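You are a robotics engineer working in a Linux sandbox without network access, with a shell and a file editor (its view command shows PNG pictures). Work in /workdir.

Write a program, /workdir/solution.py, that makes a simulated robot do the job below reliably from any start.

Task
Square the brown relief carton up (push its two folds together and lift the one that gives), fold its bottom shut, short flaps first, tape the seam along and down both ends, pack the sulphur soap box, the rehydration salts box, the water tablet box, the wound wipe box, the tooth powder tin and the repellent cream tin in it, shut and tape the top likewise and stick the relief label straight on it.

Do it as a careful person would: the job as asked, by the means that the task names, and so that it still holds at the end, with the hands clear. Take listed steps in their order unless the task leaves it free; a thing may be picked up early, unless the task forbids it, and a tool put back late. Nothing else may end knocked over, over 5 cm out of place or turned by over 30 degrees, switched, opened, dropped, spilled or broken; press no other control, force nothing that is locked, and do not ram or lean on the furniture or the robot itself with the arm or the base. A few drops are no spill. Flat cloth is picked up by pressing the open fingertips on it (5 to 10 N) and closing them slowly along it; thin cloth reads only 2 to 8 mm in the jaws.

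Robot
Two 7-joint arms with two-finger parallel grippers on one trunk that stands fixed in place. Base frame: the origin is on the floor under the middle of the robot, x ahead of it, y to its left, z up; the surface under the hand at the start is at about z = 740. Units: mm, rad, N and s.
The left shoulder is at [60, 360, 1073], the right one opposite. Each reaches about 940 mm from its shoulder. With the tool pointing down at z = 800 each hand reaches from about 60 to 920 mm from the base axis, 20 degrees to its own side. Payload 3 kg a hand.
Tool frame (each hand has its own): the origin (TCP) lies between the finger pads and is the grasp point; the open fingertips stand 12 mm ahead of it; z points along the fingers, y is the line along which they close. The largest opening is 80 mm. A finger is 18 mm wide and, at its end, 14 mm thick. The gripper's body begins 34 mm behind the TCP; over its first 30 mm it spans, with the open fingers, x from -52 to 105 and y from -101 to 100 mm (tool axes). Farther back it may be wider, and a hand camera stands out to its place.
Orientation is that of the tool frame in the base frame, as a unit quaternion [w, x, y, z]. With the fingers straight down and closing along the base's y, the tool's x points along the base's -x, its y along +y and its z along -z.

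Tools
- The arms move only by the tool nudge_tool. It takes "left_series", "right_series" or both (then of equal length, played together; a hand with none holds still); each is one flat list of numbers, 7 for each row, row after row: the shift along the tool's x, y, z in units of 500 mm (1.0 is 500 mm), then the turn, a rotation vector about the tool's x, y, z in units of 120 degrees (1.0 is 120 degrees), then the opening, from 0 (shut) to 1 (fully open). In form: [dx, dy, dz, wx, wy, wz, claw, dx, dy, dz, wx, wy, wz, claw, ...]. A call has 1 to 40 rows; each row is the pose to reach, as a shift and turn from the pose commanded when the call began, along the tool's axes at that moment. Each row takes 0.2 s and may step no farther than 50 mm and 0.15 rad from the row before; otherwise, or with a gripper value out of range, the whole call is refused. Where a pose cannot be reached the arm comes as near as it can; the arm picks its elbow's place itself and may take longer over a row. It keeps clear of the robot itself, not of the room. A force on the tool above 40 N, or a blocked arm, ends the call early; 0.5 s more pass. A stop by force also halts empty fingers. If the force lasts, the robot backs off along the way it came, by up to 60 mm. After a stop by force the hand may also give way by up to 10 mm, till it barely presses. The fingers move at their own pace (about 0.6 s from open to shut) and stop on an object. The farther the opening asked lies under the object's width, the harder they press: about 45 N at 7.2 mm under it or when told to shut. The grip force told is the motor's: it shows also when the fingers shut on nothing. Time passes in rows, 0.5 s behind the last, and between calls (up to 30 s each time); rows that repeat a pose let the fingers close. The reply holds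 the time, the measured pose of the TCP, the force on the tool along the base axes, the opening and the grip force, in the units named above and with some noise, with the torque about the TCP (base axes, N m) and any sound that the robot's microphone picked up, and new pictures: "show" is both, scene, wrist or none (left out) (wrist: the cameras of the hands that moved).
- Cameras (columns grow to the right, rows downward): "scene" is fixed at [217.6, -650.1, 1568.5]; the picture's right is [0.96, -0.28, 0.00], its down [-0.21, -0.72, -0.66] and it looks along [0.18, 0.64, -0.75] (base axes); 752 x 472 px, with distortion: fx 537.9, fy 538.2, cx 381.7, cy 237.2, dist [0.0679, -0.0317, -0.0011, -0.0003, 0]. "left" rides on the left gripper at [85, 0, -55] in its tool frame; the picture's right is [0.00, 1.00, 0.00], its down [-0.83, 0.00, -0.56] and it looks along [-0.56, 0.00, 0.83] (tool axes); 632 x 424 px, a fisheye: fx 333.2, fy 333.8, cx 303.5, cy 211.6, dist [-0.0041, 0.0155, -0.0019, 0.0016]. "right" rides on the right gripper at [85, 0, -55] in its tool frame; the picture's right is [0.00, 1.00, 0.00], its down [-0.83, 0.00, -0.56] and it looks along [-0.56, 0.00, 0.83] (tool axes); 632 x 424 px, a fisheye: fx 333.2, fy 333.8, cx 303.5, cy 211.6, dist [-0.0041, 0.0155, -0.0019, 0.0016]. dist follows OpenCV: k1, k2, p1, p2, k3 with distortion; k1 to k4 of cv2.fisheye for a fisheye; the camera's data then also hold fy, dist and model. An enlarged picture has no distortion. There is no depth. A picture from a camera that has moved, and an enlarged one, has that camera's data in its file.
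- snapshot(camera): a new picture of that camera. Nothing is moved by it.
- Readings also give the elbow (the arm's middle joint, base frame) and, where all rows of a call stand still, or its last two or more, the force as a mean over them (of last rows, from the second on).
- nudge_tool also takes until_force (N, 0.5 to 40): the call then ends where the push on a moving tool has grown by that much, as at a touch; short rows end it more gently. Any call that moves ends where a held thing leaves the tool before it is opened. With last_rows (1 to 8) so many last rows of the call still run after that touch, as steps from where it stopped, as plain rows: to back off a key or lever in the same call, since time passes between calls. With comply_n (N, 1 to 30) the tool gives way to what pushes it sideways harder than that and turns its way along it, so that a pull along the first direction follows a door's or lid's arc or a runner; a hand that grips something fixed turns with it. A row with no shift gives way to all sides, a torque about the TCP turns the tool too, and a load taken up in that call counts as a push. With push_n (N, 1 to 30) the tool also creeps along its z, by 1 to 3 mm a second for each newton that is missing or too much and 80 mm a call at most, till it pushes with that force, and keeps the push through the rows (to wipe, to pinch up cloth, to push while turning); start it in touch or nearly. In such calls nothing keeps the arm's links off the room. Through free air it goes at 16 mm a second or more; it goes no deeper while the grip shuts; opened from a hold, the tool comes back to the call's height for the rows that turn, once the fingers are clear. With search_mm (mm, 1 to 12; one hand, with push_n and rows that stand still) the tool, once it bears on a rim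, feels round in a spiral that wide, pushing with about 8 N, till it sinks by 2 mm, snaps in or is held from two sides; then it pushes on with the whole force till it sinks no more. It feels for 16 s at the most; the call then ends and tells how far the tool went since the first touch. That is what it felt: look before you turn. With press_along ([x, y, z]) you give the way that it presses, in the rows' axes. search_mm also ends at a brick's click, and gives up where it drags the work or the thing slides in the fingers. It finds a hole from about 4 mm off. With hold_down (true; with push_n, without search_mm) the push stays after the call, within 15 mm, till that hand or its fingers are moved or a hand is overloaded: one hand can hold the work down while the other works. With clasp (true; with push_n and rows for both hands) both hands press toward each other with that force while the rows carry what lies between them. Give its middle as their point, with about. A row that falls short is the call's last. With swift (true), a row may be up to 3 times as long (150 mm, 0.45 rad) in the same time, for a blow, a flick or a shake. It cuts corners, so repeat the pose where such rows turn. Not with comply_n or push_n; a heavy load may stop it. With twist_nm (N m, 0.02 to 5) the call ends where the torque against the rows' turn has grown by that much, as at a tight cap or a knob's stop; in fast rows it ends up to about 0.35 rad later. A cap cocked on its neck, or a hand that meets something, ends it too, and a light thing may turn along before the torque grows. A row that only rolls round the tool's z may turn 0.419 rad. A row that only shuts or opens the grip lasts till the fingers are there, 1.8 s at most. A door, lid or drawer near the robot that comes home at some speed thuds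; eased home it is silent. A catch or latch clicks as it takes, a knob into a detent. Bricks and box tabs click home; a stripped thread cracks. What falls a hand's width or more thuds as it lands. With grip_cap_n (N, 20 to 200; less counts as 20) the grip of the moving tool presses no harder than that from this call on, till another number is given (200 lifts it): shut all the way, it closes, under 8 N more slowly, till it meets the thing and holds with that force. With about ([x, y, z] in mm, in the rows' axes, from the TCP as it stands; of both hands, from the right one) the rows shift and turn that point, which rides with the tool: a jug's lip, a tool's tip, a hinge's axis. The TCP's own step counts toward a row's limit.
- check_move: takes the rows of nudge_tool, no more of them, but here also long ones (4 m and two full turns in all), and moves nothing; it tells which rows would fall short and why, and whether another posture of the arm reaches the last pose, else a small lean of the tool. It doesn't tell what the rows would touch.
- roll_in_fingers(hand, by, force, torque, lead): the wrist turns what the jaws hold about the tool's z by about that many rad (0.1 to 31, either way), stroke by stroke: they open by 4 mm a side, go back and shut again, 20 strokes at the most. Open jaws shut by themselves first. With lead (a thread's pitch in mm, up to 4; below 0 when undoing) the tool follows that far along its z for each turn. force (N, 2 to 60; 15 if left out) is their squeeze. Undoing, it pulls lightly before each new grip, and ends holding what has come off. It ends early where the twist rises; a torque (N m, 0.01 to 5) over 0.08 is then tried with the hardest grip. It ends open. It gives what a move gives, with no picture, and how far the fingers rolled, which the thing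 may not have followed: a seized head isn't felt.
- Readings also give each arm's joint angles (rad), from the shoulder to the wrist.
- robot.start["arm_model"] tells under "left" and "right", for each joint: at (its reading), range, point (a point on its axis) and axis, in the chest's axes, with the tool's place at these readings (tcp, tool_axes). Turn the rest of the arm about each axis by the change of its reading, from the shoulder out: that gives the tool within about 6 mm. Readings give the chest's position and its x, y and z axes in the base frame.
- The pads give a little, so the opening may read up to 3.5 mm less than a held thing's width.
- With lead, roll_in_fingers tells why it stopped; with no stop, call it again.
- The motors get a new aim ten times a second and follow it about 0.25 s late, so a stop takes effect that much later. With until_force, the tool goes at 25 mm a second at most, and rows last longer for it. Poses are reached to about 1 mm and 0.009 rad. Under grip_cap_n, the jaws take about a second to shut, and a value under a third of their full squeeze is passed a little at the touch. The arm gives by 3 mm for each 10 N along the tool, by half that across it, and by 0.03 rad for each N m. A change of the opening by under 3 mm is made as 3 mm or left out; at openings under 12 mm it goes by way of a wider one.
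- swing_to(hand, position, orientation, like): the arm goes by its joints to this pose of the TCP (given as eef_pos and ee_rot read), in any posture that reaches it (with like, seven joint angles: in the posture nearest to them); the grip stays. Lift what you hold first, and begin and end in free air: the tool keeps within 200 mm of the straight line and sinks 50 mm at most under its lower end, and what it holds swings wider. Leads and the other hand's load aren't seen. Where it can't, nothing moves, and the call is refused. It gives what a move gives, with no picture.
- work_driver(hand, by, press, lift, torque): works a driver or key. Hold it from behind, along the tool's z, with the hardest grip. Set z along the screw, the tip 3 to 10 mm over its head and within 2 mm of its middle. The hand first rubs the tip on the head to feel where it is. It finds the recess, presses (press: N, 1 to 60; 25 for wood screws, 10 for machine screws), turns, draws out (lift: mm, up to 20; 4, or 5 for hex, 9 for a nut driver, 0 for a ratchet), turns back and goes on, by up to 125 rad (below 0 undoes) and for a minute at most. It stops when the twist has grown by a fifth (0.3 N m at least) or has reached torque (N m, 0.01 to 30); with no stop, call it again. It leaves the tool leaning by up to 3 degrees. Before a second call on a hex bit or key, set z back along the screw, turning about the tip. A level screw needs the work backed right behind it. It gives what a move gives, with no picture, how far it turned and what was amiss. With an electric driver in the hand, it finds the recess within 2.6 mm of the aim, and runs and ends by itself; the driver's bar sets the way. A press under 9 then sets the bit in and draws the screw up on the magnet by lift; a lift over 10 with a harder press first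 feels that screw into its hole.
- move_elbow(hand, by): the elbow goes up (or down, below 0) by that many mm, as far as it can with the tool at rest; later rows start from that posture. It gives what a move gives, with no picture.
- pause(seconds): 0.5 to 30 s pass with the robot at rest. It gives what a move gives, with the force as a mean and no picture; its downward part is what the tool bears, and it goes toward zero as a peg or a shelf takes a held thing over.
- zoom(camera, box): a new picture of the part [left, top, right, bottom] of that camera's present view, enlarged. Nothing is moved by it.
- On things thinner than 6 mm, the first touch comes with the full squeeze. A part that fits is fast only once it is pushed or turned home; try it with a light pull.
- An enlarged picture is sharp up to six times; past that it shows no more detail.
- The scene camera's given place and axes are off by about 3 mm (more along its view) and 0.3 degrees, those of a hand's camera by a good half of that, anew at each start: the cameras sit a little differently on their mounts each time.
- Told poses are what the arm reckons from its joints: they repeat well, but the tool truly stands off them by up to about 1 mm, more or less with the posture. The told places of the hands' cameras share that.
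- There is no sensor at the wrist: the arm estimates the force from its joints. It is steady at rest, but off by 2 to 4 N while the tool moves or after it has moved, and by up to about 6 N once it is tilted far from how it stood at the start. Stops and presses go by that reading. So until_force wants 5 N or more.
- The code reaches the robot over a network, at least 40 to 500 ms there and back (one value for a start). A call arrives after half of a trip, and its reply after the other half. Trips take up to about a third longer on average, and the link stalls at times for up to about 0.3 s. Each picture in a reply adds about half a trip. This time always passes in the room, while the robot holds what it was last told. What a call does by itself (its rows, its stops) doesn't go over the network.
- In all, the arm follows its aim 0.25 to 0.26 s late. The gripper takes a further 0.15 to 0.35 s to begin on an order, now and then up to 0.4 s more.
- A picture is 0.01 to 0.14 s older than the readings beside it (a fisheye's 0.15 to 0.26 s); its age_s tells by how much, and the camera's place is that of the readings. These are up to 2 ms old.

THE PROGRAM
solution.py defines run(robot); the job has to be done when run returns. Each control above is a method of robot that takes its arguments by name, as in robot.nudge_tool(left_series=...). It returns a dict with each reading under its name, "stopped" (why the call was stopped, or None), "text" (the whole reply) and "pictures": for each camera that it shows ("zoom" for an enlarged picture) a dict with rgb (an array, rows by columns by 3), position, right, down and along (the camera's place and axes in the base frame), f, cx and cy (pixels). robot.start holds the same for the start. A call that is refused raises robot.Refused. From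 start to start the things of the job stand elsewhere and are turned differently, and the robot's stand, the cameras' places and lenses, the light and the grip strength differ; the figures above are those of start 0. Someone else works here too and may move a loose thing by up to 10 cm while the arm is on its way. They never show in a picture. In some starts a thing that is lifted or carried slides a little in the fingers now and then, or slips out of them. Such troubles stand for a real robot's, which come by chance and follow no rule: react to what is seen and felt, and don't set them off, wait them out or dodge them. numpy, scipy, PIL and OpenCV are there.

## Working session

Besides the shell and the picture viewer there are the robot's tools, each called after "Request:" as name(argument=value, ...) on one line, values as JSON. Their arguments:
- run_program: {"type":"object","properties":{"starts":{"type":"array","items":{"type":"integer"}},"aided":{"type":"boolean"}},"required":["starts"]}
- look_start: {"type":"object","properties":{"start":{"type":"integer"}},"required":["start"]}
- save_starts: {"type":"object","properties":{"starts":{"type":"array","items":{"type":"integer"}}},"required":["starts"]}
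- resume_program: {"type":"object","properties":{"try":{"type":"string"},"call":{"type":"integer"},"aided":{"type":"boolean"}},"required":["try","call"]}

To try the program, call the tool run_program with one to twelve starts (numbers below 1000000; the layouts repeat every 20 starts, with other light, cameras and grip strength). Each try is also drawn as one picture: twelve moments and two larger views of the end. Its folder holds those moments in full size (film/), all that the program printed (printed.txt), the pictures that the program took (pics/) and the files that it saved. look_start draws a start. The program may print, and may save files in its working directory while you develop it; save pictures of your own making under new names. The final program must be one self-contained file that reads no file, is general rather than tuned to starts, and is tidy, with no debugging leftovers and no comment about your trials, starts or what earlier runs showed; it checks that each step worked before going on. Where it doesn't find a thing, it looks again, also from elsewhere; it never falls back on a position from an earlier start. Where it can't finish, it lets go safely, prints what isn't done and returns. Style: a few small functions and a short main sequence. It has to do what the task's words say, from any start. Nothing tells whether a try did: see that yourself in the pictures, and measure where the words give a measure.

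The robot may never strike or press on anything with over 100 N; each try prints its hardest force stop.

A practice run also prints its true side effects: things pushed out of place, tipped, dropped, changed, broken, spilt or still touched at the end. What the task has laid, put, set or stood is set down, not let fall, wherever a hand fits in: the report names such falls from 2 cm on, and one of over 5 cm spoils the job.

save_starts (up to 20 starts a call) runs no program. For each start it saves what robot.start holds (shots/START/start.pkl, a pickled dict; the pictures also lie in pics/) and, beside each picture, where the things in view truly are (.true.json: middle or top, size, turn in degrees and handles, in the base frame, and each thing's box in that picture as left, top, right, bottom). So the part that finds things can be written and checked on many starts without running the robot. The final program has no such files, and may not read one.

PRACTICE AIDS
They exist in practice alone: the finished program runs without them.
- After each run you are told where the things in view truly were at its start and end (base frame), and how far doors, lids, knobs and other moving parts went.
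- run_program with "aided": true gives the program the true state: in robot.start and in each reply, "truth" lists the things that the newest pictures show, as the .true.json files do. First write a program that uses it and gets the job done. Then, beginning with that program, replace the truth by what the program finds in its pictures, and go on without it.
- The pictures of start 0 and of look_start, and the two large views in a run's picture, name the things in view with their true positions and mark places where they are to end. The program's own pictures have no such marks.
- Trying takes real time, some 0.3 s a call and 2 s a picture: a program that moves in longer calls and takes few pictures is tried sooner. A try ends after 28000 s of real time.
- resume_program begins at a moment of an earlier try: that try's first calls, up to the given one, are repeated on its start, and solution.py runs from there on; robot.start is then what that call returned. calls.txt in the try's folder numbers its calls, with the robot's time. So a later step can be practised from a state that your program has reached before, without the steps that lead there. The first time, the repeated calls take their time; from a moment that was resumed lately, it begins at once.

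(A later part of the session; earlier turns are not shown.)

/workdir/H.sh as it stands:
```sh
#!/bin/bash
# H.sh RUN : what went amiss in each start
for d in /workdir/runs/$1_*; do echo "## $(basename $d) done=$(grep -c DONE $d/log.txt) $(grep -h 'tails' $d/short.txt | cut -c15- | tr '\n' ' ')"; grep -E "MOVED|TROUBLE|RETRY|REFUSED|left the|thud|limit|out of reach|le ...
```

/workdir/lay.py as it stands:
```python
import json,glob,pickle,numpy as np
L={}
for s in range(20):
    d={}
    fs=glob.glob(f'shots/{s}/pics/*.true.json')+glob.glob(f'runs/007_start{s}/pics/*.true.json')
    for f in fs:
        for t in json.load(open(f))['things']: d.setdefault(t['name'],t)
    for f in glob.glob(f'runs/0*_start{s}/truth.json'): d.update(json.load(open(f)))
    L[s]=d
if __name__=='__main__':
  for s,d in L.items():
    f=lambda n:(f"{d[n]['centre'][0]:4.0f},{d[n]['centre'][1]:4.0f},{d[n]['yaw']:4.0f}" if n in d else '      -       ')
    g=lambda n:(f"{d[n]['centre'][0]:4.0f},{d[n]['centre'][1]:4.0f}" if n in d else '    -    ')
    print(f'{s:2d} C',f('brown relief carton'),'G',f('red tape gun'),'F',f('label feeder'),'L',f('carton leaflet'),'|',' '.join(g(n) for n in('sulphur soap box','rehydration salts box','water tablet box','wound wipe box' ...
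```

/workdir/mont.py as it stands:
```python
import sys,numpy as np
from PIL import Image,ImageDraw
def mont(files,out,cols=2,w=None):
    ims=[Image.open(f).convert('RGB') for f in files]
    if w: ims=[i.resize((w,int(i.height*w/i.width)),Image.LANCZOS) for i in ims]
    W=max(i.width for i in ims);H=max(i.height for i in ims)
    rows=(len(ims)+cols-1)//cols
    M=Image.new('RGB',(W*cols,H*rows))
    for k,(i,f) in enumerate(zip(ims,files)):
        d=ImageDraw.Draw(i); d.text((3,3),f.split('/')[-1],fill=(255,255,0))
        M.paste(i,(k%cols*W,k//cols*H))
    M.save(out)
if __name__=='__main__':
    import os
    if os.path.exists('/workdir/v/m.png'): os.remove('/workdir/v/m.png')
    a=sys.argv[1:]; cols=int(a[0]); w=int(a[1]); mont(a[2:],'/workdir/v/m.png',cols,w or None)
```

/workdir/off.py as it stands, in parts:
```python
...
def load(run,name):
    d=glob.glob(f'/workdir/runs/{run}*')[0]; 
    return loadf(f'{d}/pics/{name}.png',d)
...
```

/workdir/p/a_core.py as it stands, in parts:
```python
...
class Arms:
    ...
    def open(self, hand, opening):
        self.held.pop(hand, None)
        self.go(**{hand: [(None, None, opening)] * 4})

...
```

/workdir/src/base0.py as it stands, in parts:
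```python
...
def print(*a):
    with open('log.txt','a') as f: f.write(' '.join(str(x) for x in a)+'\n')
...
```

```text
truly, at the start (base frame, mm): brown relief carton middle [387.0, -175.0, 742.0], turned -90.0 degrees; sulphur soap box middle [297.0, 211.0, 754.0], turned -5.0 degrees; brown relief carton inside top [347.0, -175.0, 838.0], turned -90.0 degrees; rehydration salts box middle [501.0, 220.0, 756.0], turned -17.0 degrees; water tablet box middle [307.0, 50.0, 752.0], turned -115.0 degrees; wound wipe box middle [411.0, 142.0, 755.0], turned 71.0 degrees; tooth powder tin middle [292.0, 140.0, 757.0], turned -169.0 degrees; repellent cream tin middle [548.0, 134.0, 754.0], turned -90.0 degrees; relief label middle [516.0, 16.0, 815.0], turned -90.0 degrees; carton leaflet middle [757.0, -280.0, 873.0], turned -90.0 degrees; brown relief carton back top flap middle [480.0, -365.0, 752.0], turned to 0.0 degrees (shut 90.0, open 0.0); brown relief carton left top flap middle [477.0, -160.0, 749.0], turned to 0.0 degrees (shut 90.0, open 0.0); brown relief carton front top flap middle [481.0, -175.0, 742.0], turned to 0.0 degrees (shut 90.0, open 0.0); brown relief carton right top flap middle [476.0, -380.0, 745.0], turned to -0.0 degrees (shut 90.0, open 0.0); label feeder middle [544.0, 16.0, 777.0], turned -90.0 degrees; brown relief carton back wall middle [386.0, -365.0, 752.0], turned to 178.0 degrees (shut 90.0, open 0.0)
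truly, at the end (base frame, mm): brown relief carton middle [493.0, -196.0, 787.0], turned -23.0 degrees; relief label middle [472.0, -245.0, 835.0], turned -113.0 degrees; brown relief carton back top flap middle [432.0, -328.0, 833.0], turned to 90.0 degrees (shut 90.0, open 0.0); brown relief carton left top flap middle [394.0, -261.0, 829.0], turned to 89.9 degrees (shut 90.0, open 0.0); brown relief carton front top flap middle [474.0, -240.0, 833.0], turned to 90.1 degrees (shut 90.0, open 0.0); brown relief carton right top flap middle [512.0, -307.0, 829.0], turned to 89.9 degrees (shut 90.0, open 0.0)
truly, parts that move: brown relief carton back top flap turns from 90 (shut) to 0 (open) degrees: 0 at the start, -98.4 to 90.3 on the way, 90 at the end; brown relief carton left top flap turns from 90 (shut) to 0 (open) degrees: 0 at the start, 0 to 101.6 on the way, 89.9 at the end; brown relief carton front top flap turns from 90 (shut) to 0 (open) degrees: 0 at the start, -99.6 to 90.5 on the way, 90.1 at the end; brown relief carton right top flap turns from 90 (shut) to 0 (open) degrees: -0 at the start, -0 to 102.6 on the way, 89.9 at the end; brown relief carton back wall turns from 90 (shut) to 0 (open) degrees: 178 at the start, 45 to 178 on the way, 88.4 at the end; brown relief carton right wall turns from 90 (shut) to 0 (open) degrees: 2 at the start, 2 to 135 on the way, 91.6 at the end; brown relief carton back bottom flap turns from 90 (shut) to 0 (open) degrees: 0 at the start, 0 to 90.2 on the way, 90 at the end; brown relief carton right bottom flap turns from 90 (shut) to 0 (open) degrees: -0 at the start, -0 to 145.8 on the way, 89.8 at the end
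Trying again: the tape does not lie as it should

start 38: the program ran to its end; ended at 1122 s after 455 calls; force stops 0; side effects: none; picture: runs/136_start38/film.png
truly, at the start (base frame, mm): brown relief carton middle [527.0, -201.0, 742.0], turned -65.0 degrees; sulphur soap box middle [488.0, 115.0, 754.0], turned 52.0 degrees; brown relief carton inside top [491.0, -217.0, 838.0], turned -65.0 degrees; rehydration salts box middle [755.0, 233.0, 756.0], turned 175.0 degrees; water tablet box middle [508.0, 253.0, 752.0], turned 73.0 degrees; wound wipe box middle [603.0, 31.0, 755.0], turned -162.0 degrees; tooth powder tin middle [610.0, 197.0, 757.0], turned -156.0 degrees; repellent cream tin middle [790.0, 125.0, 754.0], turned 9.0 degrees; relief label middle [716.0, 16.0, 815.0], turned -90.0 degrees; brown relief carton left bottom flap middle [439.0, -224.0, 749.0], turned to 0.0 degrees (shut 90.0, open 0.0); brown relief carton left wall middle [521.0, -187.0, 749.0], turned to 2.0 degrees (shut 90.0, open 0.0); brown relief carton front bottom flap middle [442.0, -240.0, 742.0], turned to 0.0 degrees (shut 90.0, open 0.0); brown relief carton left top flap middle [603.0, -150.0, 749.0], turned to 0.0 degrees (shut 90.0, open 0.0); brown relief carton front top flap middle [613.0, -162.0, 742.0], turned to 0.0 degrees (shut 90.0, open 0.0); brown relief carton back wall middle [606.0, -374.0, 752.0], turned to 178.0 degrees (shut 90.0, open 0.0); brown relief carton back bottom flap middle [521.0, -412.0, 752.0], turned to 0.0 degrees (shut 90.0, open 0.0)
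truly, at the end (base frame, mm): brown relief carton middle [577.0, -133.0, 787.0], turned -24.0 degrees; relief label middle [562.0, -183.0, 835.0], turned -114.0 degrees; brown relief carton back top flap middle [517.0, -265.0, 833.0], turned to 89.9 degrees (shut 90.0, open 0.0); brown relief carton left top flap middle [479.0, -195.0, 829.0], turned to 89.9 degrees (shut 90.0, open 0.0); brown relief carton front top flap middle [557.0, -177.0, 833.0], turned to 90.2 degrees (shut 90.0, open 0.0); brown relief carton right top flap middle [595.0, -247.0, 829.0], turned to 89.9 degrees (shut 90.0, open 0.0)
truly, parts that move: brown relief carton left bottom flap turns from 90 (shut) to 0 (open) degrees: 0 at the start, 0 to 146.8 on the way, 89.8 at the end; brown relief carton left wall turns from 90 (shut) to 0 (open) degrees: 2 at the start, 2 to 135 on the way, 90.1 at the end; brown relief carton front bottom flap turns from 90 (shut) to 0 (open) degrees: 0 at the start, -0.3 to 90.3 on the way, 90 at the end; brown relief carton left top flap turns from 90 (shut) to 0 (open) degrees: 0 at the start, 0 to 103.4 on the way, 89.9 at the end; brown relief carton front top flap turns from 90 (shut) to 0 (open) degrees: 0 at the start, -99.6 to 90.8 on the way, 90.2 at the end; brown relief carton back wall turns from 90 (shut) to 0 (open) degrees: 178 at the start, 45 to 178 on the way, 89.9 at the end; brown relief carton back bottom flap turns from 90 (shut) to 0 (open) degrees: 0 at the start, 0 to 90.3 on the way, 90 at the end; brown relief carton right bottom flap turns from 90 (shut) to 0 (open) degrees: -0 at the start, -0 to 146.1 on the way, 89.8 at the end
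Trying again: the tape does not lie as it should
```

```bash
cd /workdir; ./H.sh 136 6; grep -n "tape the bottom" -A75 runs/136_start40/log.txt | sed -E 's/in row.*changed by as much.*//' | cut -c1-210
```

```text
## 136_start21 done=1  [61, 64, 0.3, 0.3]  [58, 72, 0.3, -0.4] 
## 136_start29 done=1  [58, 62, -0.4, -0.4]  [90, 88, 1.1, 1.1] 
## 136_start32 done=1  [64, 62, 1.1, 1.1]  [56, 90, 0.3, 1.1] 
## 136_start33 done=1  [64, 61, 1.1, -0.4]  [32, 19, 1.9, -0.4] 
   331 TEXT ['heard: thud']
## 136_start35 done=1  [62, 61, 0.3, -1.1]  [59, 90, 1.1, -1.9] 
## 136_start37 done=1  [65, 62, 0.3, 0.3]  [90, 90, -37.9, 36.4]  [90, 90, 1.9, 1.1] 
326[868]S r[486,-675,986] F[3,4,-2] w0.0 (right hand): the held thing left the tool
   326 TEXT ['stopped (right hand): the held thing left the tool']
RETRY 419 the tape does not lie as it should ['tape_shut:1206']
   478 TEXT ['heard: thud']
## 136_start38 done=1  [62, 34, -37.9, 36.4]  [68, 60, -1.1, 1.1]  [68, 22, 0.3, -0.4] 
110[316]S r[658,-606,989] F[3,1,0] w0.0 (right hand): the held thing left the tool
   110 TEXT ['heard: thud', 'stopped (right hand): the held thing left the tool']
RETRY 129 the tape does not lie as it should ['tape_shut:1206']
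   334 TEXT ['left hand : row 5 (row 5: the arm is stretched; short by 12.0 mm and 0.0 rad)']
   336 TEXT ['left hand : row 1 (row 1: the arm is stretched; short by 19.0 mm and 0.0 rad)']
   340 TEXT ['left hand : row 1 (row 1: the arm is stretched; short by 11.0 mm and 0.0 rad)']
## 136_start40 done=0  [22, 40, -37.9, 36.4]  [66, 86, -0.4, -0.4]  [66, 82, -0.4, -1.1]  [65, 45, -0.4, -1.1]  [67, 48, 0.3, -1.9]  [64, 50, -0.4, -1.1]  [66, 84, -0.4, -1.1]  [62, 65, -0.4, -2.6] 
   512 TEXT ['right hand : row 7 (row 7: joint 4 at its end (1 is at the shoulder); short by 5.0 mm and 0.035 rad)']
RETRY 512 a pose was out of reach ['use_gun:1087', '<lambda>:1203', 'stroke:1166', 'move:1141']
RETRY 523 the tape does not lie as it should ['tape_shut:1206']
   570 TEXT ['right hand : row 7 (row 7: joint 4 at its end (1 is at the shoulder); short by 5.0 mm and 0.035 rad)']
RETRY 570 a pose was out of reach ['use_gun:1087', '<lambda>:1203', 'stroke:1166', 'move:1141']
TROUBLE 581 the tape does not lie as it should ['steps:1619', 'attempt:1522', 'tape_shut:1206', 'check:32']
## 136_start43 done=1  [63, 62, 1.1, 1.9]  [90, 90, 1.9, 1.9] 
## 136_start47 done=1  [62, 64, 1.1, 1.1]  [90, 22, 1.1, 1.9] 
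## 136_start50 done=1  [63, 60, 1.1, -1.9]  [90, 55, 1.9, -1.1] 
## 136_start54 done=1  [62, 62, 0.3, 0.3]  [90, 56, 1.1, 0.3] 
170:>> tape the bottom @132
171-133[375]S l[199,56,1040] F[0,-2,2] q[1.3,-0.8,-0.1,3.0,-0.7,0.8,1.4] 
172-134[379] l[203,49,1004] F[0,-1,2] q[1.3,-0.7,-0.0,3.0,-0.7,0.7,1.5] r[444,-81,1123] F[0,-2,3] q[1.0,-0.0,-0.4,1.9,0.1,1.6,-2.9] 
173-135[381] l[204,48,1000] F[1,-2,2] q[1.3,-0.7,-0.0,3.0,-0.8,0.6,1.5] r[422,-6,1030] F[-2,0,2] q[1.0,0.1,-0.3,2.0,0.1,1.4,-3.0] 
174-136[383] r[422,-6,946] F[-2,0,11] q[1.1,0.2,-0.4,2.1,0.1,1.2,-3.1] 
175-137[385] l[292,-85,964] F[0,-1,1] q[1.1,-0.1,0.0,2.5,-0.9,0.5,1.6] 
176-138[386] l[292,-86,947] F[0,-2,2] q[1.1,-0.0,0.0,2.5,-1.0,0.4,1.7] 
177-139[388] l[292,-86,943] F[0,-2,15] q[1.1,-0.0,0.0,2.5,-1.0,0.4,1.7] 
178-140[390] r[496,-101,1091] F[-1,1,2] q[1.0,0.1,-0.4,1.9,0.0,1.5,-3.2] 
179-141[394] r[316,-10,1184] F[-1,0,2] q[1.0,-0.3,0.1,2.1,-0.4,1.5,-1.1] 
180-142[395] r[316,-10,1184] F[-1,0,2] q[1.0,-0.3,0.1,2.1,-0.4,1.5,-1.1] 
181-143[397] r[352,-276,1226] F[-2,1,-1] q[0.8,-1.0,-0.4,2.4,-0.1,1.5,-1.1] 
182-144[398] r[352,-276,1226] F[-2,0,-1] q[0.8,-0.9,-0.4,2.4,-0.1,1.5,-1.1] 
183-  fit@144 carton (352,-53,34.1) [0, 92, 97, 99, 97] 0.84 | C[298,27,881] y-147 t90 I[351,-54,921] fbf 90 kbf 90 kw 89 lbf 90 rbf 90 rw 91
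184-> take_gun @144
185-145[399] r[352,-276,1226] F[-2,1,-1] q[0.8,-0.9,-0.4,2.4,-0.1,1.5,-1.1] 
186-146[402]S r[421,-574,1060] F[0,0,0] q[-0.5,-0.2,-0.0,2.3,-0.0,1.3,0.0] 
187-147[403] r[421,-573,1060] F[0,0,1] q[-0.5,-0.2,-0.0,2.3,-0.0,1.3,-0.0] 
188-148[404] r[421,-573,1060] F[0,0,1] q[-0.5,-0.2,-0.0,2.3,-0.0,1.3,-0.0] 
189-  fit@148 gun (421,-574,-0.1)  0.97 | 
190-149[405] r[421,-573,1060] F[0,0,1] q[-0.5,-0.2,-0.0,2.3,-0.0,1.3,-0.0] 
191-150[408]S r[375,-592,1010] F[-3,2,3] q[-1.0,-0.5,0.3,2.8,0.6,0.7,-1.1] 
192-151[409] r[376,-594,839] F[-2,1,4] q[-0.8,0.1,0.3,2.7,1.3,0.1,-1.8] 
193-152[410] r[376,-594,840] F[-3,0,4] q[-0.8,0.1,0.3,2.7,1.3,0.1,-1.8] 
194-  fit@152 gun (422,-573,0.3)  0.90 | [418,-575,769] y0 t0
195-153[411] r[376,-593,815] F[-2,1,2] q[-0.8,0.2,0.3,2.7,1.5,0.1,-2.0] 
196-154[414] r[375,-593,770] F[-2,0,3] q[-0.8,0.4,0.3,2.5,1.9,0.1,-2.5] 
197-155[416] r[375,-593,770] F[-1,-1,2] w21.9 q[-0.8,0.4,0.3,2.5,1.9,0.1,-2.4] 
198-156[418] r[376,-593,815] F[0,1,3] w0.0 q[-0.9,0.2,0.4,2.7,1.5,0.1,-2.0] in row 5 (right hand): the held thing left the tool; the commanded pose is now the measured one
199-157[420] r[376,-593,815] F[0,1,3] q[-0.9,0.2,0.4,2.7,1.5,0.1,-2.0] 
200-> recover_gun @157
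201-158[421] l[292,-85,1008] F[2,-2,0] q[1.1,-0.2,0.0,2.5,-0.8,0.5,1.4] 
202-159[425]S l[450,540,1100] F[2,0,-1] q[-0.4,-0.4,-0.0,2.4,0.0,1.1,-0.4] 
203-160[426] l[450,540,1100] F[1,0,0] q[-0.4,-0.4,-0.0,2.4,-0.0,1.1,-0.4] 
204-161[428] r[376,-592,1010] F[-1,0,1] q[-1.0,-0.5,0.3,2.8,0.6,0.7,-1.1] 
205-162[430]S r[384,-599,1060] F[-1,1,2] q[-0.6,-0.3,-0.0,2.3,0.0,1.3,0.0] 
206-163[432] r[384,-599,1060] F[-1,1,2] q[-0.6,-0.3,-0.0,2.3,0.0,1.3,0.0] 
207-164[433] r[384,-599,1060] F[-1,1,2] q[-0.6,-0.3,-0.0,2.3,0.0,1.3,0.0] 
208-165[434] r[384,-599,1060] F[-1,1,2] q[-0.6,-0.3,-0.0,2.3,0.0,1.3,0.0] 
209-166[436]S r[371,-524,1102] F[1,0,1] q[-0.5,-0.6,0.0,2.6,0.1,1.2,1.0] 
210-167[437] r[371,-523,1103] F[1,0,1] q[-0.5,-0.6,0.0,2.6,0.1,1.2,1.0] 
211-168[438] r[372,-523,1103] F[0,0,2] q[-0.5,-0.6,0.0,2.6,0.1,1.2,1.0] 
212-169[439] r[372,-523,1103] F[1,0,2] q[-0.5,-0.6,0.0,2.6,0.1,1.2,1.0] 
213-170[442]S r[291,-605,1150] F[0,-1,1] q[-0.8,-0.7,-0.0,2.5,-0.1,1.4,-0.9] 
214-171[443] r[290,-606,1150] F[-1,-1,1] q[-0.8,-0.7,-0.0,2.5,-0.1,1.4,-0.9] 
215-172[444] r[290,-606,1150] F[-1,-1,1] q[-0.8,-0.7,-0.0,2.5,-0.1,1.4,-0.9] 
216-  fallen@172 [452, -567, 2, 25, 2, -1] 11540 | [415,-577,769] y3 t0
217-173[458] r[290,-606,1150] F[-1,-1,0] q[-0.8,-0.7,-0.0,2.5,-0.1,1.4,-0.9] 
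218-174[462] l[468,162,1166] F[0,0,1] q[0.3,-0.4,0.1,2.2,0.3,1.3,-1.6] r[223,-265,1167] F[-1,-2,1] q[-0.1,-1.5,0.2,2.8,0.5,1.7,-1.3] 
219-175[463] l[468,162,1166] F[0,0,0] q[0.3,-0.4,0.1,2.2,0.3,1.3,-1.6] r[223,-265,1167] F[-1,-2,1] q[-0.1,-1.5,0.2,2.8,0.5,1.7,-1.3] 
220-  fit@175 carton (350,-53,33.5) [0, 56, 102, 56, 121] 0.97 | C[298,28,881] y-147 t90 I[350,-53,921] fbf 54 kbf 54 kw 89 lbf 90 lw 91 rbf 89 rw 91
221-  tails,centre [22, 40, -37.9, 36.4]
222-  tape [0.   0.02 0.  ]
223-RETRY 175 the tape does not lie as it should ['tape_shut:1206']
224-176[465] l[468,162,1166] F[0,0,0] q[0.3,-0.4,0.1,2.2,0.3,1.3,-1.6] 
225-177[466] r[223,-265,1167] F[-1,-2,1] q[-0.1,-1.5,0.2,2.8,0.5,1.7,-1.3] 
226-178[467] r[223,-265,1167] F[0,-2,1] q[-0.1,-1.5,0.2,2.8,0.5,1.7,-1.3] 
227-179[469]S r[450,-540,1099] F[0,2,1] q[-0.4,-0.4,-0.0,2.4,-0.0,1.1,-0.4] 
228-180[470] r[450,-540,1101] F[0,2,1] q[-0.4,-0.4,-0.0,2.4,-0.0,1.1,-0.4] 
229-181[471] l[468,162,1166] F[0,0,0] q[0.3,-0.4,0.1,2.2,0.3,1.3,-1.6] 
230-182[474]S l[450,540,1100] F[0,-1,0] q[-0.4,-0.4,-0.0,2.4,-0.0,1.1,-0.4] 
231-183[474] l[450,540,1100] F[0,-1,0] q[-0.4,-0.4,-0.0,2.4,-0.0,1.1,-0.4] 
232-184[478] l[220,132,1226] F[2,0,-1] q[0.2,-1.2,0.4,2.5,0.5,1.5,-0.5] r[350,-276,1228] F[0,-1,-1] q[0.2,-0.8,-0.0,2.4,0.2,1.5,-1.4] 
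233-185[479] l[220,132,1226] F[2,0,-1] q[0.2,-1.2,0.4,2.5,0.5,1.5,-0.5] r[350,-276,1228] F[0,-1,0] q[0.2,-0.8,-0.0,2.4,0.2,1.5,-1.4] 
234-  fit@185 carton (351,-52,33.4) [-1, 64, 108, 54, 123] 0.94 | C[298,28,881] y-147 t90 I[350,-53,921] fbf 54 kbf 54 kw 89 lbf 90 lw 91 rbf 89 rw 91
235-186[483]S l[198,56,1040] F[1,-1,2] q[1.4,-0.8,-0.1,3.0,-0.7,0.8,1.4] 
236-187[488] l[202,50,1005] F[0,-2,0] q[1.3,-0.7,-0.0,3.0,-0.8,0.7,1.5] r[444,-78,1123] F[-1,0,3] q[0.7,-0.0,-0.1,1.9,0.1,1.6,-2.9] 
237-188[489] l[204,48,1000] F[0,-2,0] q[1.3,-0.7,-0.0,3.0,-0.8,0.7,1.5] r[422,-5,1032] F[-1,1,1] q[0.7,0.1,0.0,2.0,0.1,1.4,-3.0] 
238-189[492] r[422,-4,947] F[0,3,9] q[0.7,0.2,0.0,2.1,0.1,1.2,-3.0] 
239-190[493] l[291,-85,965] F[0,-1,1] q[1.1,-0.1,0.0,2.5,-0.9,0.5,1.6] 
240-191[494] l[291,-84,947] F[0,-1,4] q[1.1,-0.0,0.0,2.5,-1.0,0.4,1.7] 
241-192[497] l[292,-85,943] F[1,0,14] q[1.1,-0.0,0.0,2.5,-1.0,0.4,1.7] 
242-193[499] r[496,-99,1091] F[0,0,1] q[0.6,0.1,-0.0,1.9,-0.0,1.5,-3.2] 
243-194[502] r[315,-9,1185] F[-1,2,2] q[0.6,-0.3,0.4,2.1,-0.3,1.5,-1.2] 
244-195[503] r[315,-9,1185] F[-1,2,2] q[0.6,-0.3,0.4,2.1,-0.3,1.5,-1.2] 
245-196[506] r[350,-277,1227] F[-1,0,1] q[0.4,-0.9,-0.2,2.4,0.1,1.5,-1.3] 
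```

```bash
cd /workdir; sed -n 246,300p runs/136_start40/log.txt | sed -E 's/in row.*changed by as much.*//' | cut -c1-210; grep -E "tape \[|edges" runs/136_start40/short.txt; python3 mont.py 1 1100 runs/136_start40/tape_2*.jpg runs/136_start40/tape_3*.jpg
```

```text
197[506] r[350,-277,1227] F[0,0,1] q[0.4,-0.9,-0.2,2.4,0.1,1.5,-1.3] 
  fit@197 carton (353,-53,33.7) [0, 96, 92, 98, 95] 0.84 | C[299,27,881] y-147 t90 I[351,-55,921] fbf 90 kbf 90 kw 89 lbf 90 rbf 90 rw 91
> take_gun @197
198[508] r[350,-277,1227] F[-1,0,1] q[0.4,-0.9,-0.2,2.4,0.1,1.5,-1.3] 
199[510]S r[419,-577,1059] F[-1,1,1] q[-0.5,-0.2,-0.0,2.3,-0.0,1.3,0.0] 
200[511] r[419,-576,1061] F[-2,0,1] q[-0.5,-0.2,-0.0,2.3,-0.0,1.3,0.0] 
201[512] r[419,-576,1061] F[-2,0,1] q[-0.5,-0.2,-0.0,2.3,-0.0,1.3,0.0] 
  fit@201 gun (417,-575,3.3)  0.97 | 
202[513] r[419,-576,1061] F[-2,0,1] q[-0.5,-0.2,-0.0,2.3,-0.0,1.3,0.0] 
203[516]S r[373,-597,1010] F[-1,0,3] q[-1.0,-0.5,0.3,2.8,0.6,0.7,-1.2] 
204[518] r[374,-598,839] F[-2,0,3] q[-0.8,0.1,0.3,2.7,1.2,0.2,-1.8] 
205[518] r[374,-598,839] F[-2,1,3] q[-0.8,0.1,0.3,2.7,1.2,0.2,-1.8] 
  fit@205 gun (421,-575,4.0)  0.89 | [415,-577,769] y3 t0
206[520] r[374,-597,815] F[-2,0,1] q[-0.8,0.2,0.3,2.7,1.4,0.1,-2.0] 
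207[522] r[373,-597,770] F[-1,1,2] q[-0.8,0.4,0.3,2.5,1.8,0.1,-2.5] 
208[524] r[373,-597,770] F[0,0,2] w21.9 q[-0.8,0.4,0.3,2.6,1.8,0.1,-2.4] 
209[526] r[373,-597,815] F[0,2,-3] w21.9 q[-0.8,0.2,0.3,2.7,1.4,0.1,-2.0] 
> stroke @209
210[528] r[374,-597,1001] F[-3,0,-3] w21.9 q[-1.0,-0.5,0.3,2.8,0.6,0.7,-1.2] 
211[532]S r[459,-206,1183] F[1,-1,-5] w21.9 q[-0.2,-0.1,0.1,2.1,1.0,2.0,0.9] 
212[536] r[492,44,1064] F[-1,-2,-4] w21.9 q[0.1,0.3,0.4,2.0,1.2,1.4,0.9] 
213[539] r[484,38,1103] F[2,1,-7] w23.7 q[0.1,0.2,0.4,2.0,1.2,1.5,1.1] 
   213 TEXT ['heard: rip, rip']
     rep [ 2.6 -0.6 -7.3] 23.7 32.9
214[543] r[448,16,1130] F[-2,-1,-4] w21.9 q[0.1,0.0,0.4,2.1,1.2,1.5,0.9] 
     rep [-1.8  0.5 -4.5] 21.9 32.9
215[546] r[411,-8,1129] F[1,0,4] w21.9 q[0.0,-0.1,0.3,2.3,1.2,1.6,0.9] 
   215 TEXT ['heard: rip, rip']
     rep [ 1.  -0.8  3.6] 21.9 33.3
216[548] l[225,76,1037] F[2,-2,0] q[1.2,-0.9,-0.1,3.0,-0.7,0.8,1.3] 
217[552] r[319,-69,1129] F[0,0,1] w21.9 q[0.0,-0.4,0.3,2.6,1.2,1.7,0.8] 
   217 TEXT ['heard: rip, rip']
     rep [-0.  -0.6  1.4] 21.9 33.4
218[555] l[397,25,979] F[1,-1,0] q[1.7,-0.3,-1.0,2.6,-0.5,0.4,0.1] 
219[557] l[397,25,948] F[0,-1,0] q[1.9,-0.2,-1.2,2.7,-0.4,0.2,0.1] 
220[560] l[398,23,942] F[1,-1,15] q[1.9,-0.2,-1.2,2.7,-0.4,0.2,0.1] 
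221[562] r[282,-93,1128] F[2,1,3] w21.9 q[0.0,-0.6,0.2,2.7,1.2,1.7,0.8] 
   221 TEXT ['heard: rip']
     rep [ 2.1 -0.5  2.9] 21.9 32.4
  z 1.2 7.7 32.4
222[564] r[202,-145,1119] F[0,-1,-4] w21.9 q[-0.5,-1.2,0.4,3.0,1.3,2.2,0.4] 
   222 TEXT ["right hand out of reach, approached as far as the arm can: row 8 (row 8: the arm would meet the robot's body; short by 14.0 mm and 0.07 rad)"]
RETRY 222 a pose was out of reach ['use_gun:1087', '<lambda>:1203', 'stroke:1166', 'move:1141']
223[566] l[397,25,1089] F[-1,-1,0] q[1.6,-0.6,-0.8,2.5,-0.5,0.7,0.2] 
224[567] r[181,-166,1208] F[0,-2,-5] w21.9 q[-0.5,-1.2,0.2,2.9,1.3,2.3,0.6] 
   224 TEXT ['heard: snap']
225[574] r[376,-590,813] F[-1,-1,-1] w21.9 q[-0.3,0.2,-0.2,2.7,1.6,0.2,-2.0] 
226[577] r[377,-590,770] F[-3,1,5] w21.9 q[-0.3,0.4,-0.2,2.6,1.9,0.2,-2.3] 
227[579] r[377,-590,769] F[-1,0,5] q[-0.3,0.4,-0.2,2.6,1.9,0.2,-2.3] 
228[581] r[376,-591,919] F[-2,1,1] q[-0.5,-0.2,-0.1,2.9,0.6,0.3,-1.2] 
229[584] l[469,161,1167] F[-1,-2,0] q[1.7,-0.9,-1.0,2.2,-0.5,1.4,-0.9] r[224,-266,1167] F[0,-2,1] q[-0.1,-1.5,0.1,2.8,0.4,1.7,-1.2] 
230[585] l[469,162,1167] F[0,-1,0] q[1.7,-0.9,-1.0,2.2,-0.5,1.3,-0.9] 
231[589]S l[469,161,1168] F[-1,-1,1] q[0.3,-0.4,-0.0,2.2,0.3,1.3,-1.6] 
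232[590] l[469,161,1167] F[-1,0,2] q[0.3,-0.4,-0.0,2.2,0.3,1.3,-1.6] 
233[590] l[469,161,1168] F[-1,0,1] q[0.3,-0.4,-0.0,2.2,0.3,1.3,-1.6] r[224,-266,1167] F[-1,0,1] q[-0.1,-1.5,0.1,2.8,0.4,1.7,-1.2] 
edges 220.0 -764.0 504.0 678.0 open (390,-62,0.0) park (420,-572,0.0) spot (350,-52,33.0) worth 7
  tape [0.   0.02 0.  ]
  tape [1. 1. 0.]
  tape [1. 1. 0.]
  tape [1. 1. 0.]
  tape [1. 1. 0.]
  tape [1. 1. 0.]
  tape [1. 1. 0.]
  tape [1. 1. 0.]
```

View /workdir/v/m.png

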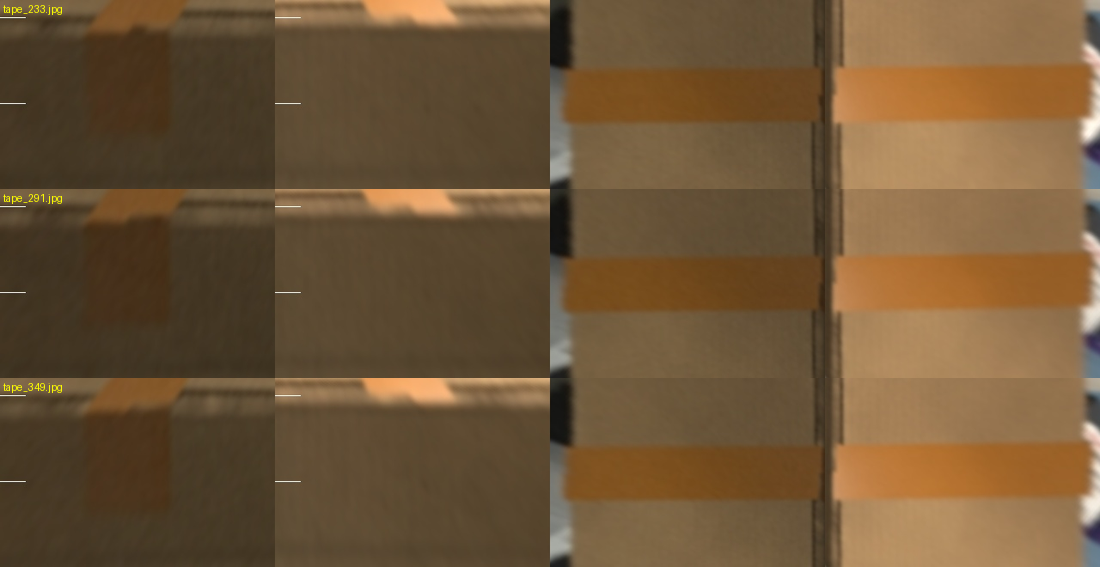

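```bash
cd /workdir; for d in runs/12[5-6]* runs/13[046]*; do echo "$(basename $d) $(grep -h edges $d/short.txt | sed -E 's/open.*spot//') $(grep -A8 '^  z ' $d/log.txt | head -9 | grep -v 'rep\|  z \|heard' | sed -E 's/^[0-9]+\[[0-9]+\]//; s/F\[[^]]*\]//; s/w[0-9.]+//; s/right hand//; s/out of reach, approached as far as the arm can//' | head -3 | cut -c1-95 | tr '\n' '|')"; done | sort -k6 | awk '$3<300' | cut -c1-290
```

```text
130_start28 edges 220.0 -964.0 308.0 670.0  (440,-294,33.0) worth 41  r[231,-428,1061]   | r[214,-440,1035]   | r[213,-442,1000]   |
134_start31 edges 220.0 -868.0 408.0 670.0  (450,-253,33.0) worth 57  r[240,-386,1060]   q[-1.1,-0.3,0.3,2.7,0.5,2.1,-0.8] | r[224,-398,1035]   q[-1.1,-0.3,0.2,2.7,0.5,2.1,-0.8] | r[223,-400,999]   q[-1.0,-0.2,0.2,2.7,0.4,1.9,-1.0] |
136_start37 edges 220.0 -912.0 356.0 670.0  (450,-283,33.0) worth 53  r[243,-418,1061]   q[-0.9,-0.2,0.1,2.6,0.5,2.1,-0.8] | r[225,-430,1036]   q[-0.9,-0.2,0.0,2.6,0.4,2.1,-0.8] | r[224,-431,1000]   q[-0.9,-0.1,0.0,2.7,0.4,2.0,-1.0] |
136_start47 edges 220.0 -816.0 456.0 670.0  (470,-206,33.0) worth 40  r[264,-339,1060]   q[-0.8,-0.4,0.2,2.8,0.7,2.1,-0.7] | r[245,-351,1034]   q[-0.8,-0.3,0.1,2.8,0.6,2.0,-0.7] | r[244,-352,999]   q[-0.8,-0.2,0.1,2.8,0.6,1.9,-0.9] |
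130_start27 edges 220.0 -816.0 456.0 670.0  (470,-213,33.0) worth 40  r[260,-342,1060]   | r[242,-353,1034]   | r[241,-354,998]   |
130_start23 edges 220.0 -812.0 456.0 670.0  (470,-214,33.0) worth 40  r[262,-353,1061]   | r[244,-364,1036]   | r[243,-366,1000]   |
136_start43 edges 220.0 -812.0 456.0 670.0  (470,-215,33.0) worth 40  r[259,-346,1062]   q[-0.9,-0.4,0.2,2.8,0.7,2.1,-0.7] | r[242,-358,1035]   q[-0.9,-0.3,0.2,2.8,0.6,2.0,-0.8] | r[241,-359,1000]   q[-0.9,-0.2,0.2,2.8,0.6,1.9,-0.9] |
134_start28 edges 220.0 -964.0 304.0 674.0  (440,-294,33.0) worth 41  r[227,-427,1060]   q[-1.1,-0.2,0.1,2.6,0.4,2.1,-0.8] | r[210,-439,1035]   q[-1.1,-0.2,0.1,2.7,0.4,2.1,-0.9] | r[209,-439,999]   q[-1.0,-0.1,0.1,2.7,0.3,2.0,-1.0] |
125_start17 edges 220.0 -912.0 356.0 674.0  (450,-283,33.0) worth 53  r[240,-415,1060]   q[-0.9,-0.2,0.1,2.6,0.5,2.1,-0.8] | r[222,-427,1034]   q[-0.9,-0.2,0.0,2.7,0.4,2.1,-0.8] | r[222,-427,999]   q[-0.9,-0.1,0.0,2.7,0.4,2.0,-1.0] |
136_start40 edges 220.0 -764.0 504.0 678.0  (350,-52,33.0) worth 7  r[202,-145,1119]   q[-0.5,-1.2,0.4,3.0,1.3,2.2,0.4] |   222 TEXT [" : row 8 (row 8: the arm would meet the robot's body; short by 14.0 mm and 0.07 r|RETRY 222 a pose was out of reach ['use_gun:1087', '<lambda>:1203', 'stro
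136_start21 edges 220.0 -864.0 408.0 682.0  (460,-252,33.0) worth 62  r[251,-387,1061]   q[-1.0,-0.3,0.3,2.7,0.6,2.1,-0.8] | r[232,-400,1034]   q[-1.1,-0.2,0.2,2.7,0.5,2.0,-0.8] | r[231,-400,1000]   q[-1.0,-0.1,0.2,2.7,0.5,1.9,-1.0] |
126_start0 edges 220.0 -768.0 504.0 682.0  (480,-136,33.0) worth 36  r[274,-271,1061]   q[-0.7,-0.5,0.3,2.8,0.9,2.0,-0.6] | r[258,-284,1036]   q[-0.7,-0.4,0.2,2.9,0.8,2.0,-0.7] | r[255,-284,1000]   q[-0.7,-0.3,0.2,2.9,0.8,1.9,-0.8] |
126_start1 edges 224.0 -860.0 404.0 686.0  (464,-270,33.0) worth 56  r[252,-406,1062]   q[-0.9,-0.2,0.1,2.6,0.5,2.1,-0.8] | r[235,-418,1036]   q[-0.9,-0.2,0.1,2.7,0.4,2.0,-0.8] | r[234,-418,1002]   q[-0.9,-0.1,0.0,2.7,0.4,1.9,-1.0] |
130_start20 edges 220.0 -764.0 504.0 686.0  (490,-167,33.0) worth 11  r[285,-302,1060]   | r[266,-314,1033]   | r[265,-314,998]   |
136_start32 edges 216.0 -916.0 356.0 718.0  (456,-262,33.0) worth 63  r[246,-396,1061]   q[-0.9,-0.3,0.1,2.7,0.5,2.1,-0.8] | r[229,-408,1036]   q[-0.9,-0.2,0.0,2.7,0.5,2.0,-0.8] | r[227,-408,1000]   q[-0.9,-0.1,0.0,2.7,0.4,1.9,-1.0] |
126_start12 edges 220.0 -912.0 356.0 718.0  (470,-262,33.0) worth 57  r[254,-397,1064]   q[-1.0,-0.3,0.2,2.6,0.5,2.1,-0.8] | r[237,-409,1039]   q[-1.0,-0.2,0.1,2.7,0.5,2.1,-0.8] | r[235,-410,1003]   q[-1.0,-0.1,0.2,2.7,0.5,2.0,-1.1] |
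130_start30 edges 272.0 -912.0 356.0 754.0  (462,-258,33.0) worth 64  r[252,-394,1060]   | r[235,-405,1035]   | r[234,-405,1000]   |
136_start50 edges 268.0 -912.0 356.0 758.0  (468,-258,33.0) worth 64  r[255,-392,1061]   q[-0.9,-0.3,0.1,2.7,0.6,2.1,-0.7] | r[237,-404,1035]   q[-0.9,-0.2,0.1,2.7,0.5,2.0,-0.8] | r[236,-405,1000]   q[-0.9,-0.1,0.0,2.7,0.5,1.9,-1.0] |
```

```bash
cd /workdir; for r in 126_start0 130_start20; do echo "## $r"; grep -E "TEXT|RETRY|TROUBLE|REFUSED" runs/$r/log.txt | grep -v "heard: [rs]" | cut -c1-200; grep -A28 '^  z ' runs/$r/log.txt | grep -v 'rep\|heard' | cut -c1-150 | sed -n '1,12p;16,32p'; done; python3 t_spot.py
```

```text
## 126_start0
   184 TEXT ['the right upper arm leant on something, up to 10 N']
RETRY 197 the tape does not lie as it should ['tape_shut:1167']
   225 TEXT ['heard: thud']
RETRY 244 the tape does not lie as it should ['tape_shut:1167']
  z 0.4 5.8 44.5
182[509] r[274,-271,1061] F[1,0,-1] w21.8 q[-0.7,-0.5,0.3,2.8,0.9,2.0,-0.6] 
183[513] r[258,-284,1036] F[4,-6,0] w22.3 q[-0.7,-0.4,0.2,2.9,0.8,2.0,-0.7] 
184[515] r[255,-284,1000] F[-7,-6,0] w22.7 q[-0.7,-0.3,0.2,2.9,0.8,1.9,-0.8] 
   184 TEXT ['the right upper arm leant on something, up to 10 N']
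185[517] r[268,-275,1015] F[-4,-5,-1] w22.7 q[-0.7,-0.4,0.3,2.9,0.9,1.9,-0.7] 
186[518] r[280,-267,1030] F[-3,-3,-3] w22.7 q[-0.7,-0.4,0.3,2.8,0.9,1.9,-0.5] 
187[520] r[290,-260,1040] F[-3,-2,-1] w22.7 q[-0.7,-0.4,0.4,2.8,0.9,1.9,-0.4] 
188[521] r[299,-254,1047] F[-4,-4,-1] w22.7 q[-0.7,-0.4,0.4,2.8,0.9,1.9,-0.3] 
189[524] r[328,-235,1145] F[2,0,-1] w21.8 q[-0.7,-0.5,0.4,2.6,1.0,2.1,0.3] 
190[527] l[420,69,1057] F[-3,3,1] q[0.8,-0.4,-0.1,2.6,0.1,0.6,-0.4] 
191[529] r[512,-425,1014] F[1,2,-2] w21.8 q[-0.7,0.5,0.4,1.8,0.5,2.0,0.6] 
195[540] r[370,-594,920] F[1,0,1] q[-0.7,-0.3,0.1,2.9,0.6,0.3,-1.2] 
196[544] l[603,77,1164] F[-2,2,0] q[0.8,0.1,-0.4,1.7,0.4,1.3,-1.6] r[359,-347,1168] F[0,1,2] q[-0.3,-0.9,0.1,2.6,0.4,1.4,-1.6] 
197[545] l[603,77,1164] F[-2,3,0] q[0.8,0.1,-0.4,1.7,0.4,1.3,-1.6] r[359,-347,1168] F[0,1,2] q[-0.3,-0.9,0.1,2.6,0.4,1.4,-1.6] 
  fit@197 carton (488,-139,34.9) [-1, 87, 84, 87, 96] 0.99 | C[430,-59,881] y-145 t90 I[485,-139,921] fbf 90 kbf 90 kw 89 lbf 90 lw 91 rbf 90 rw 91
  tails,centre [66, 22, 1.1, 1.9]
  tape [1.  1.  0.6]
--
  z 0.2 5.8 45.5
284[742] r[281,-283,1061] F[2,0,0] w21.8 q[-0.7,-0.4,0.3,2.8,0.9,2.0,-0.6] 
285[746] r[264,-295,1035] F[-1,-1,-1] w21.8 q[-0.7,-0.4,0.2,2.8,0.8,2.0,-0.7] 
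286[748] r[262,-296,1000] F[-5,-6,-1] w22.1 q[-0.7,-0.3,0.2,2.8,0.8,1.9,-0.8] 
287[750] r[276,-286,1017] F[-3,-1,-2] w22.1 q[-0.7,-0.3,0.3,2.8,0.8,1.9,-0.6] 
288[751] r[287,-278,1030] F[-1,-1,-1] w22.1 q[-0.7,-0.3,0.3,2.8,0.9,1.9,-0.5] 
289[753] r[298,-270,1040] F[0,-1,-1] w22.1 q[-0.7,-0.3,0.4,2.8,0.9,1.9,-0.4] 
290[754] r[307,-264,1048] F[-2,-2,-1] w22.1 q[-0.7,-0.3,0.4,2.7,0.9,1.9,-0.3] 
291[758] r[332,-244,1145] F[0,1,-2] w21.8 q[-0.7,-0.5,0.4,2.5,0.9,2.1,0.3] 
292[760] l[417,64,1058] F[-1,2,0] q[0.1,-0.4,0.6,2.6,0.6,0.7,-0.7] 
## 130_start20
  z -0.5 6.2 41.8
120[366] r[285,-302,1060] F[1,3,-4] w21.8 
121[369] r[266,-314,1033] F[-6,-3,-5] w21.8 
122[372] r[265,-314,998] F[-9,-4,-4] w22.6 
123[373] r[279,-305,1014] F[-8,-3,-8] w22.6 
124[374] r[290,-297,1028] F[-5,-2,-6] w22.6 
125[376] r[301,-291,1038] F[-5,-1,-6] w22.6 
126[377] r[310,-285,1046] F[-6,0,-7] w22.6 
127[380] r[338,-266,1142] F[-3,1,-8] w21.8 
128[382] l[428,39,1055] F[2,0,-1] 
129[385] r[523,-455,1011] F[-3,3,-5] w21.8 
130[389] r[368,-665,814] F[0,1,-4] w21.8 
134[399] l[610,48,1163] F[0,0,0] r[368,-378,1166] F[2,-1,-2] 
135[400] l[610,48,1163] F[1,0,0] r[369,-378,1166] F[2,-1,-2] 
  fit@135 carton (498,-168,36.1) [0, 86, 94, 88, 89] 0.98 | C[440,-88,881] y-144 t90 I[497,-167,921] fbf 90 kbf 90 kw 90 lbf 90 lw 90 rbf 90 rw 90
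  tails,centre [64, 63, 0.3, 1.9]
  tape [1. 1. 1.]
--
  z -1.4 6.2 42.2
336[929] r[286,-316,967] F[1,2,-7] w21.8 
337[933] r[270,-329,941] F[-3,0,-6] w21.8 
338[935] r[269,-330,907] F[-7,-4,-5] w22.3 
339[937] r[282,-320,922] F[-4,-2,-6] w22.3 
340[938] r[293,-311,936] F[-3,-2,-6] w22.3 
341[940] r[303,-304,946] F[-4,0,-6] w22.3 
342[941] r[311,-297,954] F[-4,0,-6] w22.3 
343[944] r[337,-277,1050] F[-1,1,-7] w22.1 
344[946] l[412,32,964] F[2,-2,0] 
345[948] r[534,-457,1012] F[-2,1,-6] w21.8 
 0 f220 lab[541.0, 164.0] [490, -166] [91, 92, 69, 12, -7, 34, -7, 150] (678.0, '(350,-52,33.0) worth 7', -764.0)
 1 f220 lab[453.0, 59.0] [460, -251] [40, 35, 103, 27, 59, 29, 27, 120] (682.0, '(460,-252,33.0) worth 62', -864.0)
 2 f370 lab[655.0, -25.0] [500, -255] [14, 72, 63, 58, 74, 14, 103, 10] (798.0, '(502,-254,33.0) worth 11', -960.0)
 3 f220 lab[516.0, 116.0] [470, -214] [65, 55, 93, 10, 25, 34, 5, 130] (670.0, '(470,-215,33.0) worth 40', -812.0)
 4 f320 lab[639.0, 122.0] [500, -208] [52, 86, 62, 33, 33, 81, 107, 60] (802.0, '(500,-207,33.0) worth 65', -812.0)
 5 f370 lab[682.0, 171.0] [530, -159] [70, 131, 28, 51, 20, 72, 141, 40] (866.0, '(532,-159,33.0) worth 57', -812.0)
 6 f320 lab[639.0, 7.0] [460, -273] [21, 29, 103, 45, 80, 48, 139, 20] (794.0, '(460,-273,33.0) worth 52', -908.0)
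 7 f220 lab[516.0, 116.0] [470, -214] [65, 55, 93, 10, 25, 34, 5, 130] (670.0, '(470,-206,33.0) worth 40', -816.0)
 8 f220 lab[516.0, -34.0] [440, -294] [14, 6, 121, 54, 99, 9, 39, 100] (674.0, '(440,-294,33.0) worth 41', -964.0)
 9 f320 lab[616.0, 66.0] [470, -254] [32, 43, 93, 36, 64, 66, 105, 30] (770.0, '(490,-244,33.0) worth 53', -864.0)
10 f270 lab[586.0, 12.0] [460, -258] [34, 33, 103, 33, 65, 38, 103, 70] (758.0, '(468,-258,33.0) worth 64', -912.0)
11 f220 lab[516.0, 66.0] [450, -254] [43, 24, 113, 24, 60, 34, 25, 110] (670.0, '(450,-253,33.0) worth 57', -868.0)
12 f220 lab[508.0, 59.0] [460, -261] [31, 32, 103, 35, 68, 32, 63, 120] (718.0, '(456,-262,33.0) worth 63', -916.0)
13 f320 lab[628.0, 98.0] [490, -222] [46, 72, 73, 31, 40, 74, 61, 50] (746.0, '(490,-220,33.0) worth 65', -864.0)
14 f320 lab[634.0, 172.0] [530, -158] [71, 132, 28, 51, 19, 76, 105, 90] (830.0, '(530,-159,33.0) worth 55', -764.0)
15 f320 lab[626.0, -37.0] [460, -277] [18, 29, 102, 48, 84, 24, 151, 20] (806.0, '(466,-271,33.0) worth 15', -960.0)
16 f370 lab[666.0, 116.0] [520, -214] [34, 103, 43, 54, 49, 74, 107, 30] (822.0, '(522,-215,33.0) worth 65', -816.0)
17 f220 lab[516.0, 16.0] [450, -274] [26, 19, 113, 40, 80, 17, 25, 110] (670.0, '(450,-283,33.0) worth 53', -912.0)
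18 f420 lab[716.0, 16.0] [550, -224] [8, 129, 13, 85, 76, 24, 133, 10] (878.0, '(550,-223,33.0) worth 44', -912.0)
19 f420 lab[744.0, 12.0] [550, -218] [12, 130, 13, 83, 72, 11, 133, 10] (878.0, '(550,-218,33.0) worth 18', -912.0)
```

```bash
cd /workdir; python3 - <<'E'
import glob,pickle
seen={}
for f in sorted(glob.glob('runs/1[23]*/bench.pkl')):
    s=int(f.split('start')[1].split('/')[0])%20
    sq,pl,goods,e=pickle.load(open(f,'rb')); seen[s]=(pl,e)
for s in sorted(seen):
    pl,e=seen[s]; print(s,'right',e[1],'gun',[round(v) for v in pl['gun']],'gun-edge',round(pl['gun'][1]-e[1]),'park-edge',round(pl['park'][1]-e[1]),'spot-edge',round(pl['spot'][1]-e[1]),'spot-gun',round(pl['spot'][1]-pl['gun'][1]))
E
ls runs/136_start40/film | head -3; python3 mont.py 2 600 start0/pics/000_scene.png runs/136_start40/pics/00[2-6]*right.png
```

```text
0 right -764.0 gun [441, -455, 0] gun-edge 309 park-edge 192 spot-edge 712 spot-gun 403
1 right -864.0 gun [430, -587, 7] gun-edge 277 park-edge 107 spot-edge 612 spot-gun 335
2 right -960.0 gun [572, -607, -14] gun-edge 353 park-edge 191 spot-edge 706 spot-gun 353
3 right -812.0 gun [429, -498, 2] gun-edge 314 park-edge 117 spot-edge 597 spot-gun 283
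4 right -812.0 gun [581, -458, -22] gun-edge 354 park-edge 125 spot-edge 605 spot-gun 251
5 right -812.0 gun [619, -492, -2] gun-edge 320 park-edge 173 spot-edge 653 spot-gun 333
6 right -908.0 gun [552, -625, -6] gun-edge 283 park-edge 155 spot-edge 635 spot-gun 352
7 right -816.0 gun [428, -500, 2] gun-edge 316 park-edge 130 spot-edge 610 spot-gun 294
8 right -964.0 gun [429, -648, 2] gun-edge 316 park-edge 180 spot-edge 670 spot-gun 354
9 right -864.0 gun [529, -549, 2] gun-edge 315 park-edge 140 spot-edge 620 spot-gun 305
10 right -912.0 gun [559, -632, 6] gun-edge 280 park-edge 169 spot-edge 654 spot-gun 374
11 right -868.0 gun [429, -549, 2] gun-edge 319 park-edge 135 spot-edge 615 spot-gun 296
12 right -916.0 gun [413, -592, -13] gun-edge 324 park-edge 174 spot-edge 654 spot-gun 330
13 right -864.0 gun [540, -510, -16] gun-edge 354 park-edge 164 spot-edge 644 spot-gun 290
14 right -764.0 gun [603, -484, 31] gun-edge 280 park-edge 125 spot-edge 605 spot-gun 325
15 right -960.0 gun [604, -689, -18] gun-edge 271 park-edge 134 spot-edge 689 spot-gun 418
16 right -816.0 gun [578, -500, 2] gun-edge 316 park-edge 121 spot-edge 601 spot-gun 286
17 right -912.0 gun [429, -598, 2] gun-edge 314 park-edge 149 spot-edge 629 spot-gun 315
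18 right -912.0 gun [768, -619, -18] gun-edge 293 park-edge 209 spot-edge 689 spot-gun 396
19 right -912.0 gun [614, -578, 13] gun-edge 334 park-edge 184 spot-edge 694 spot-gun 361
00_0s.png
01_37s.png
02_80s.png
```

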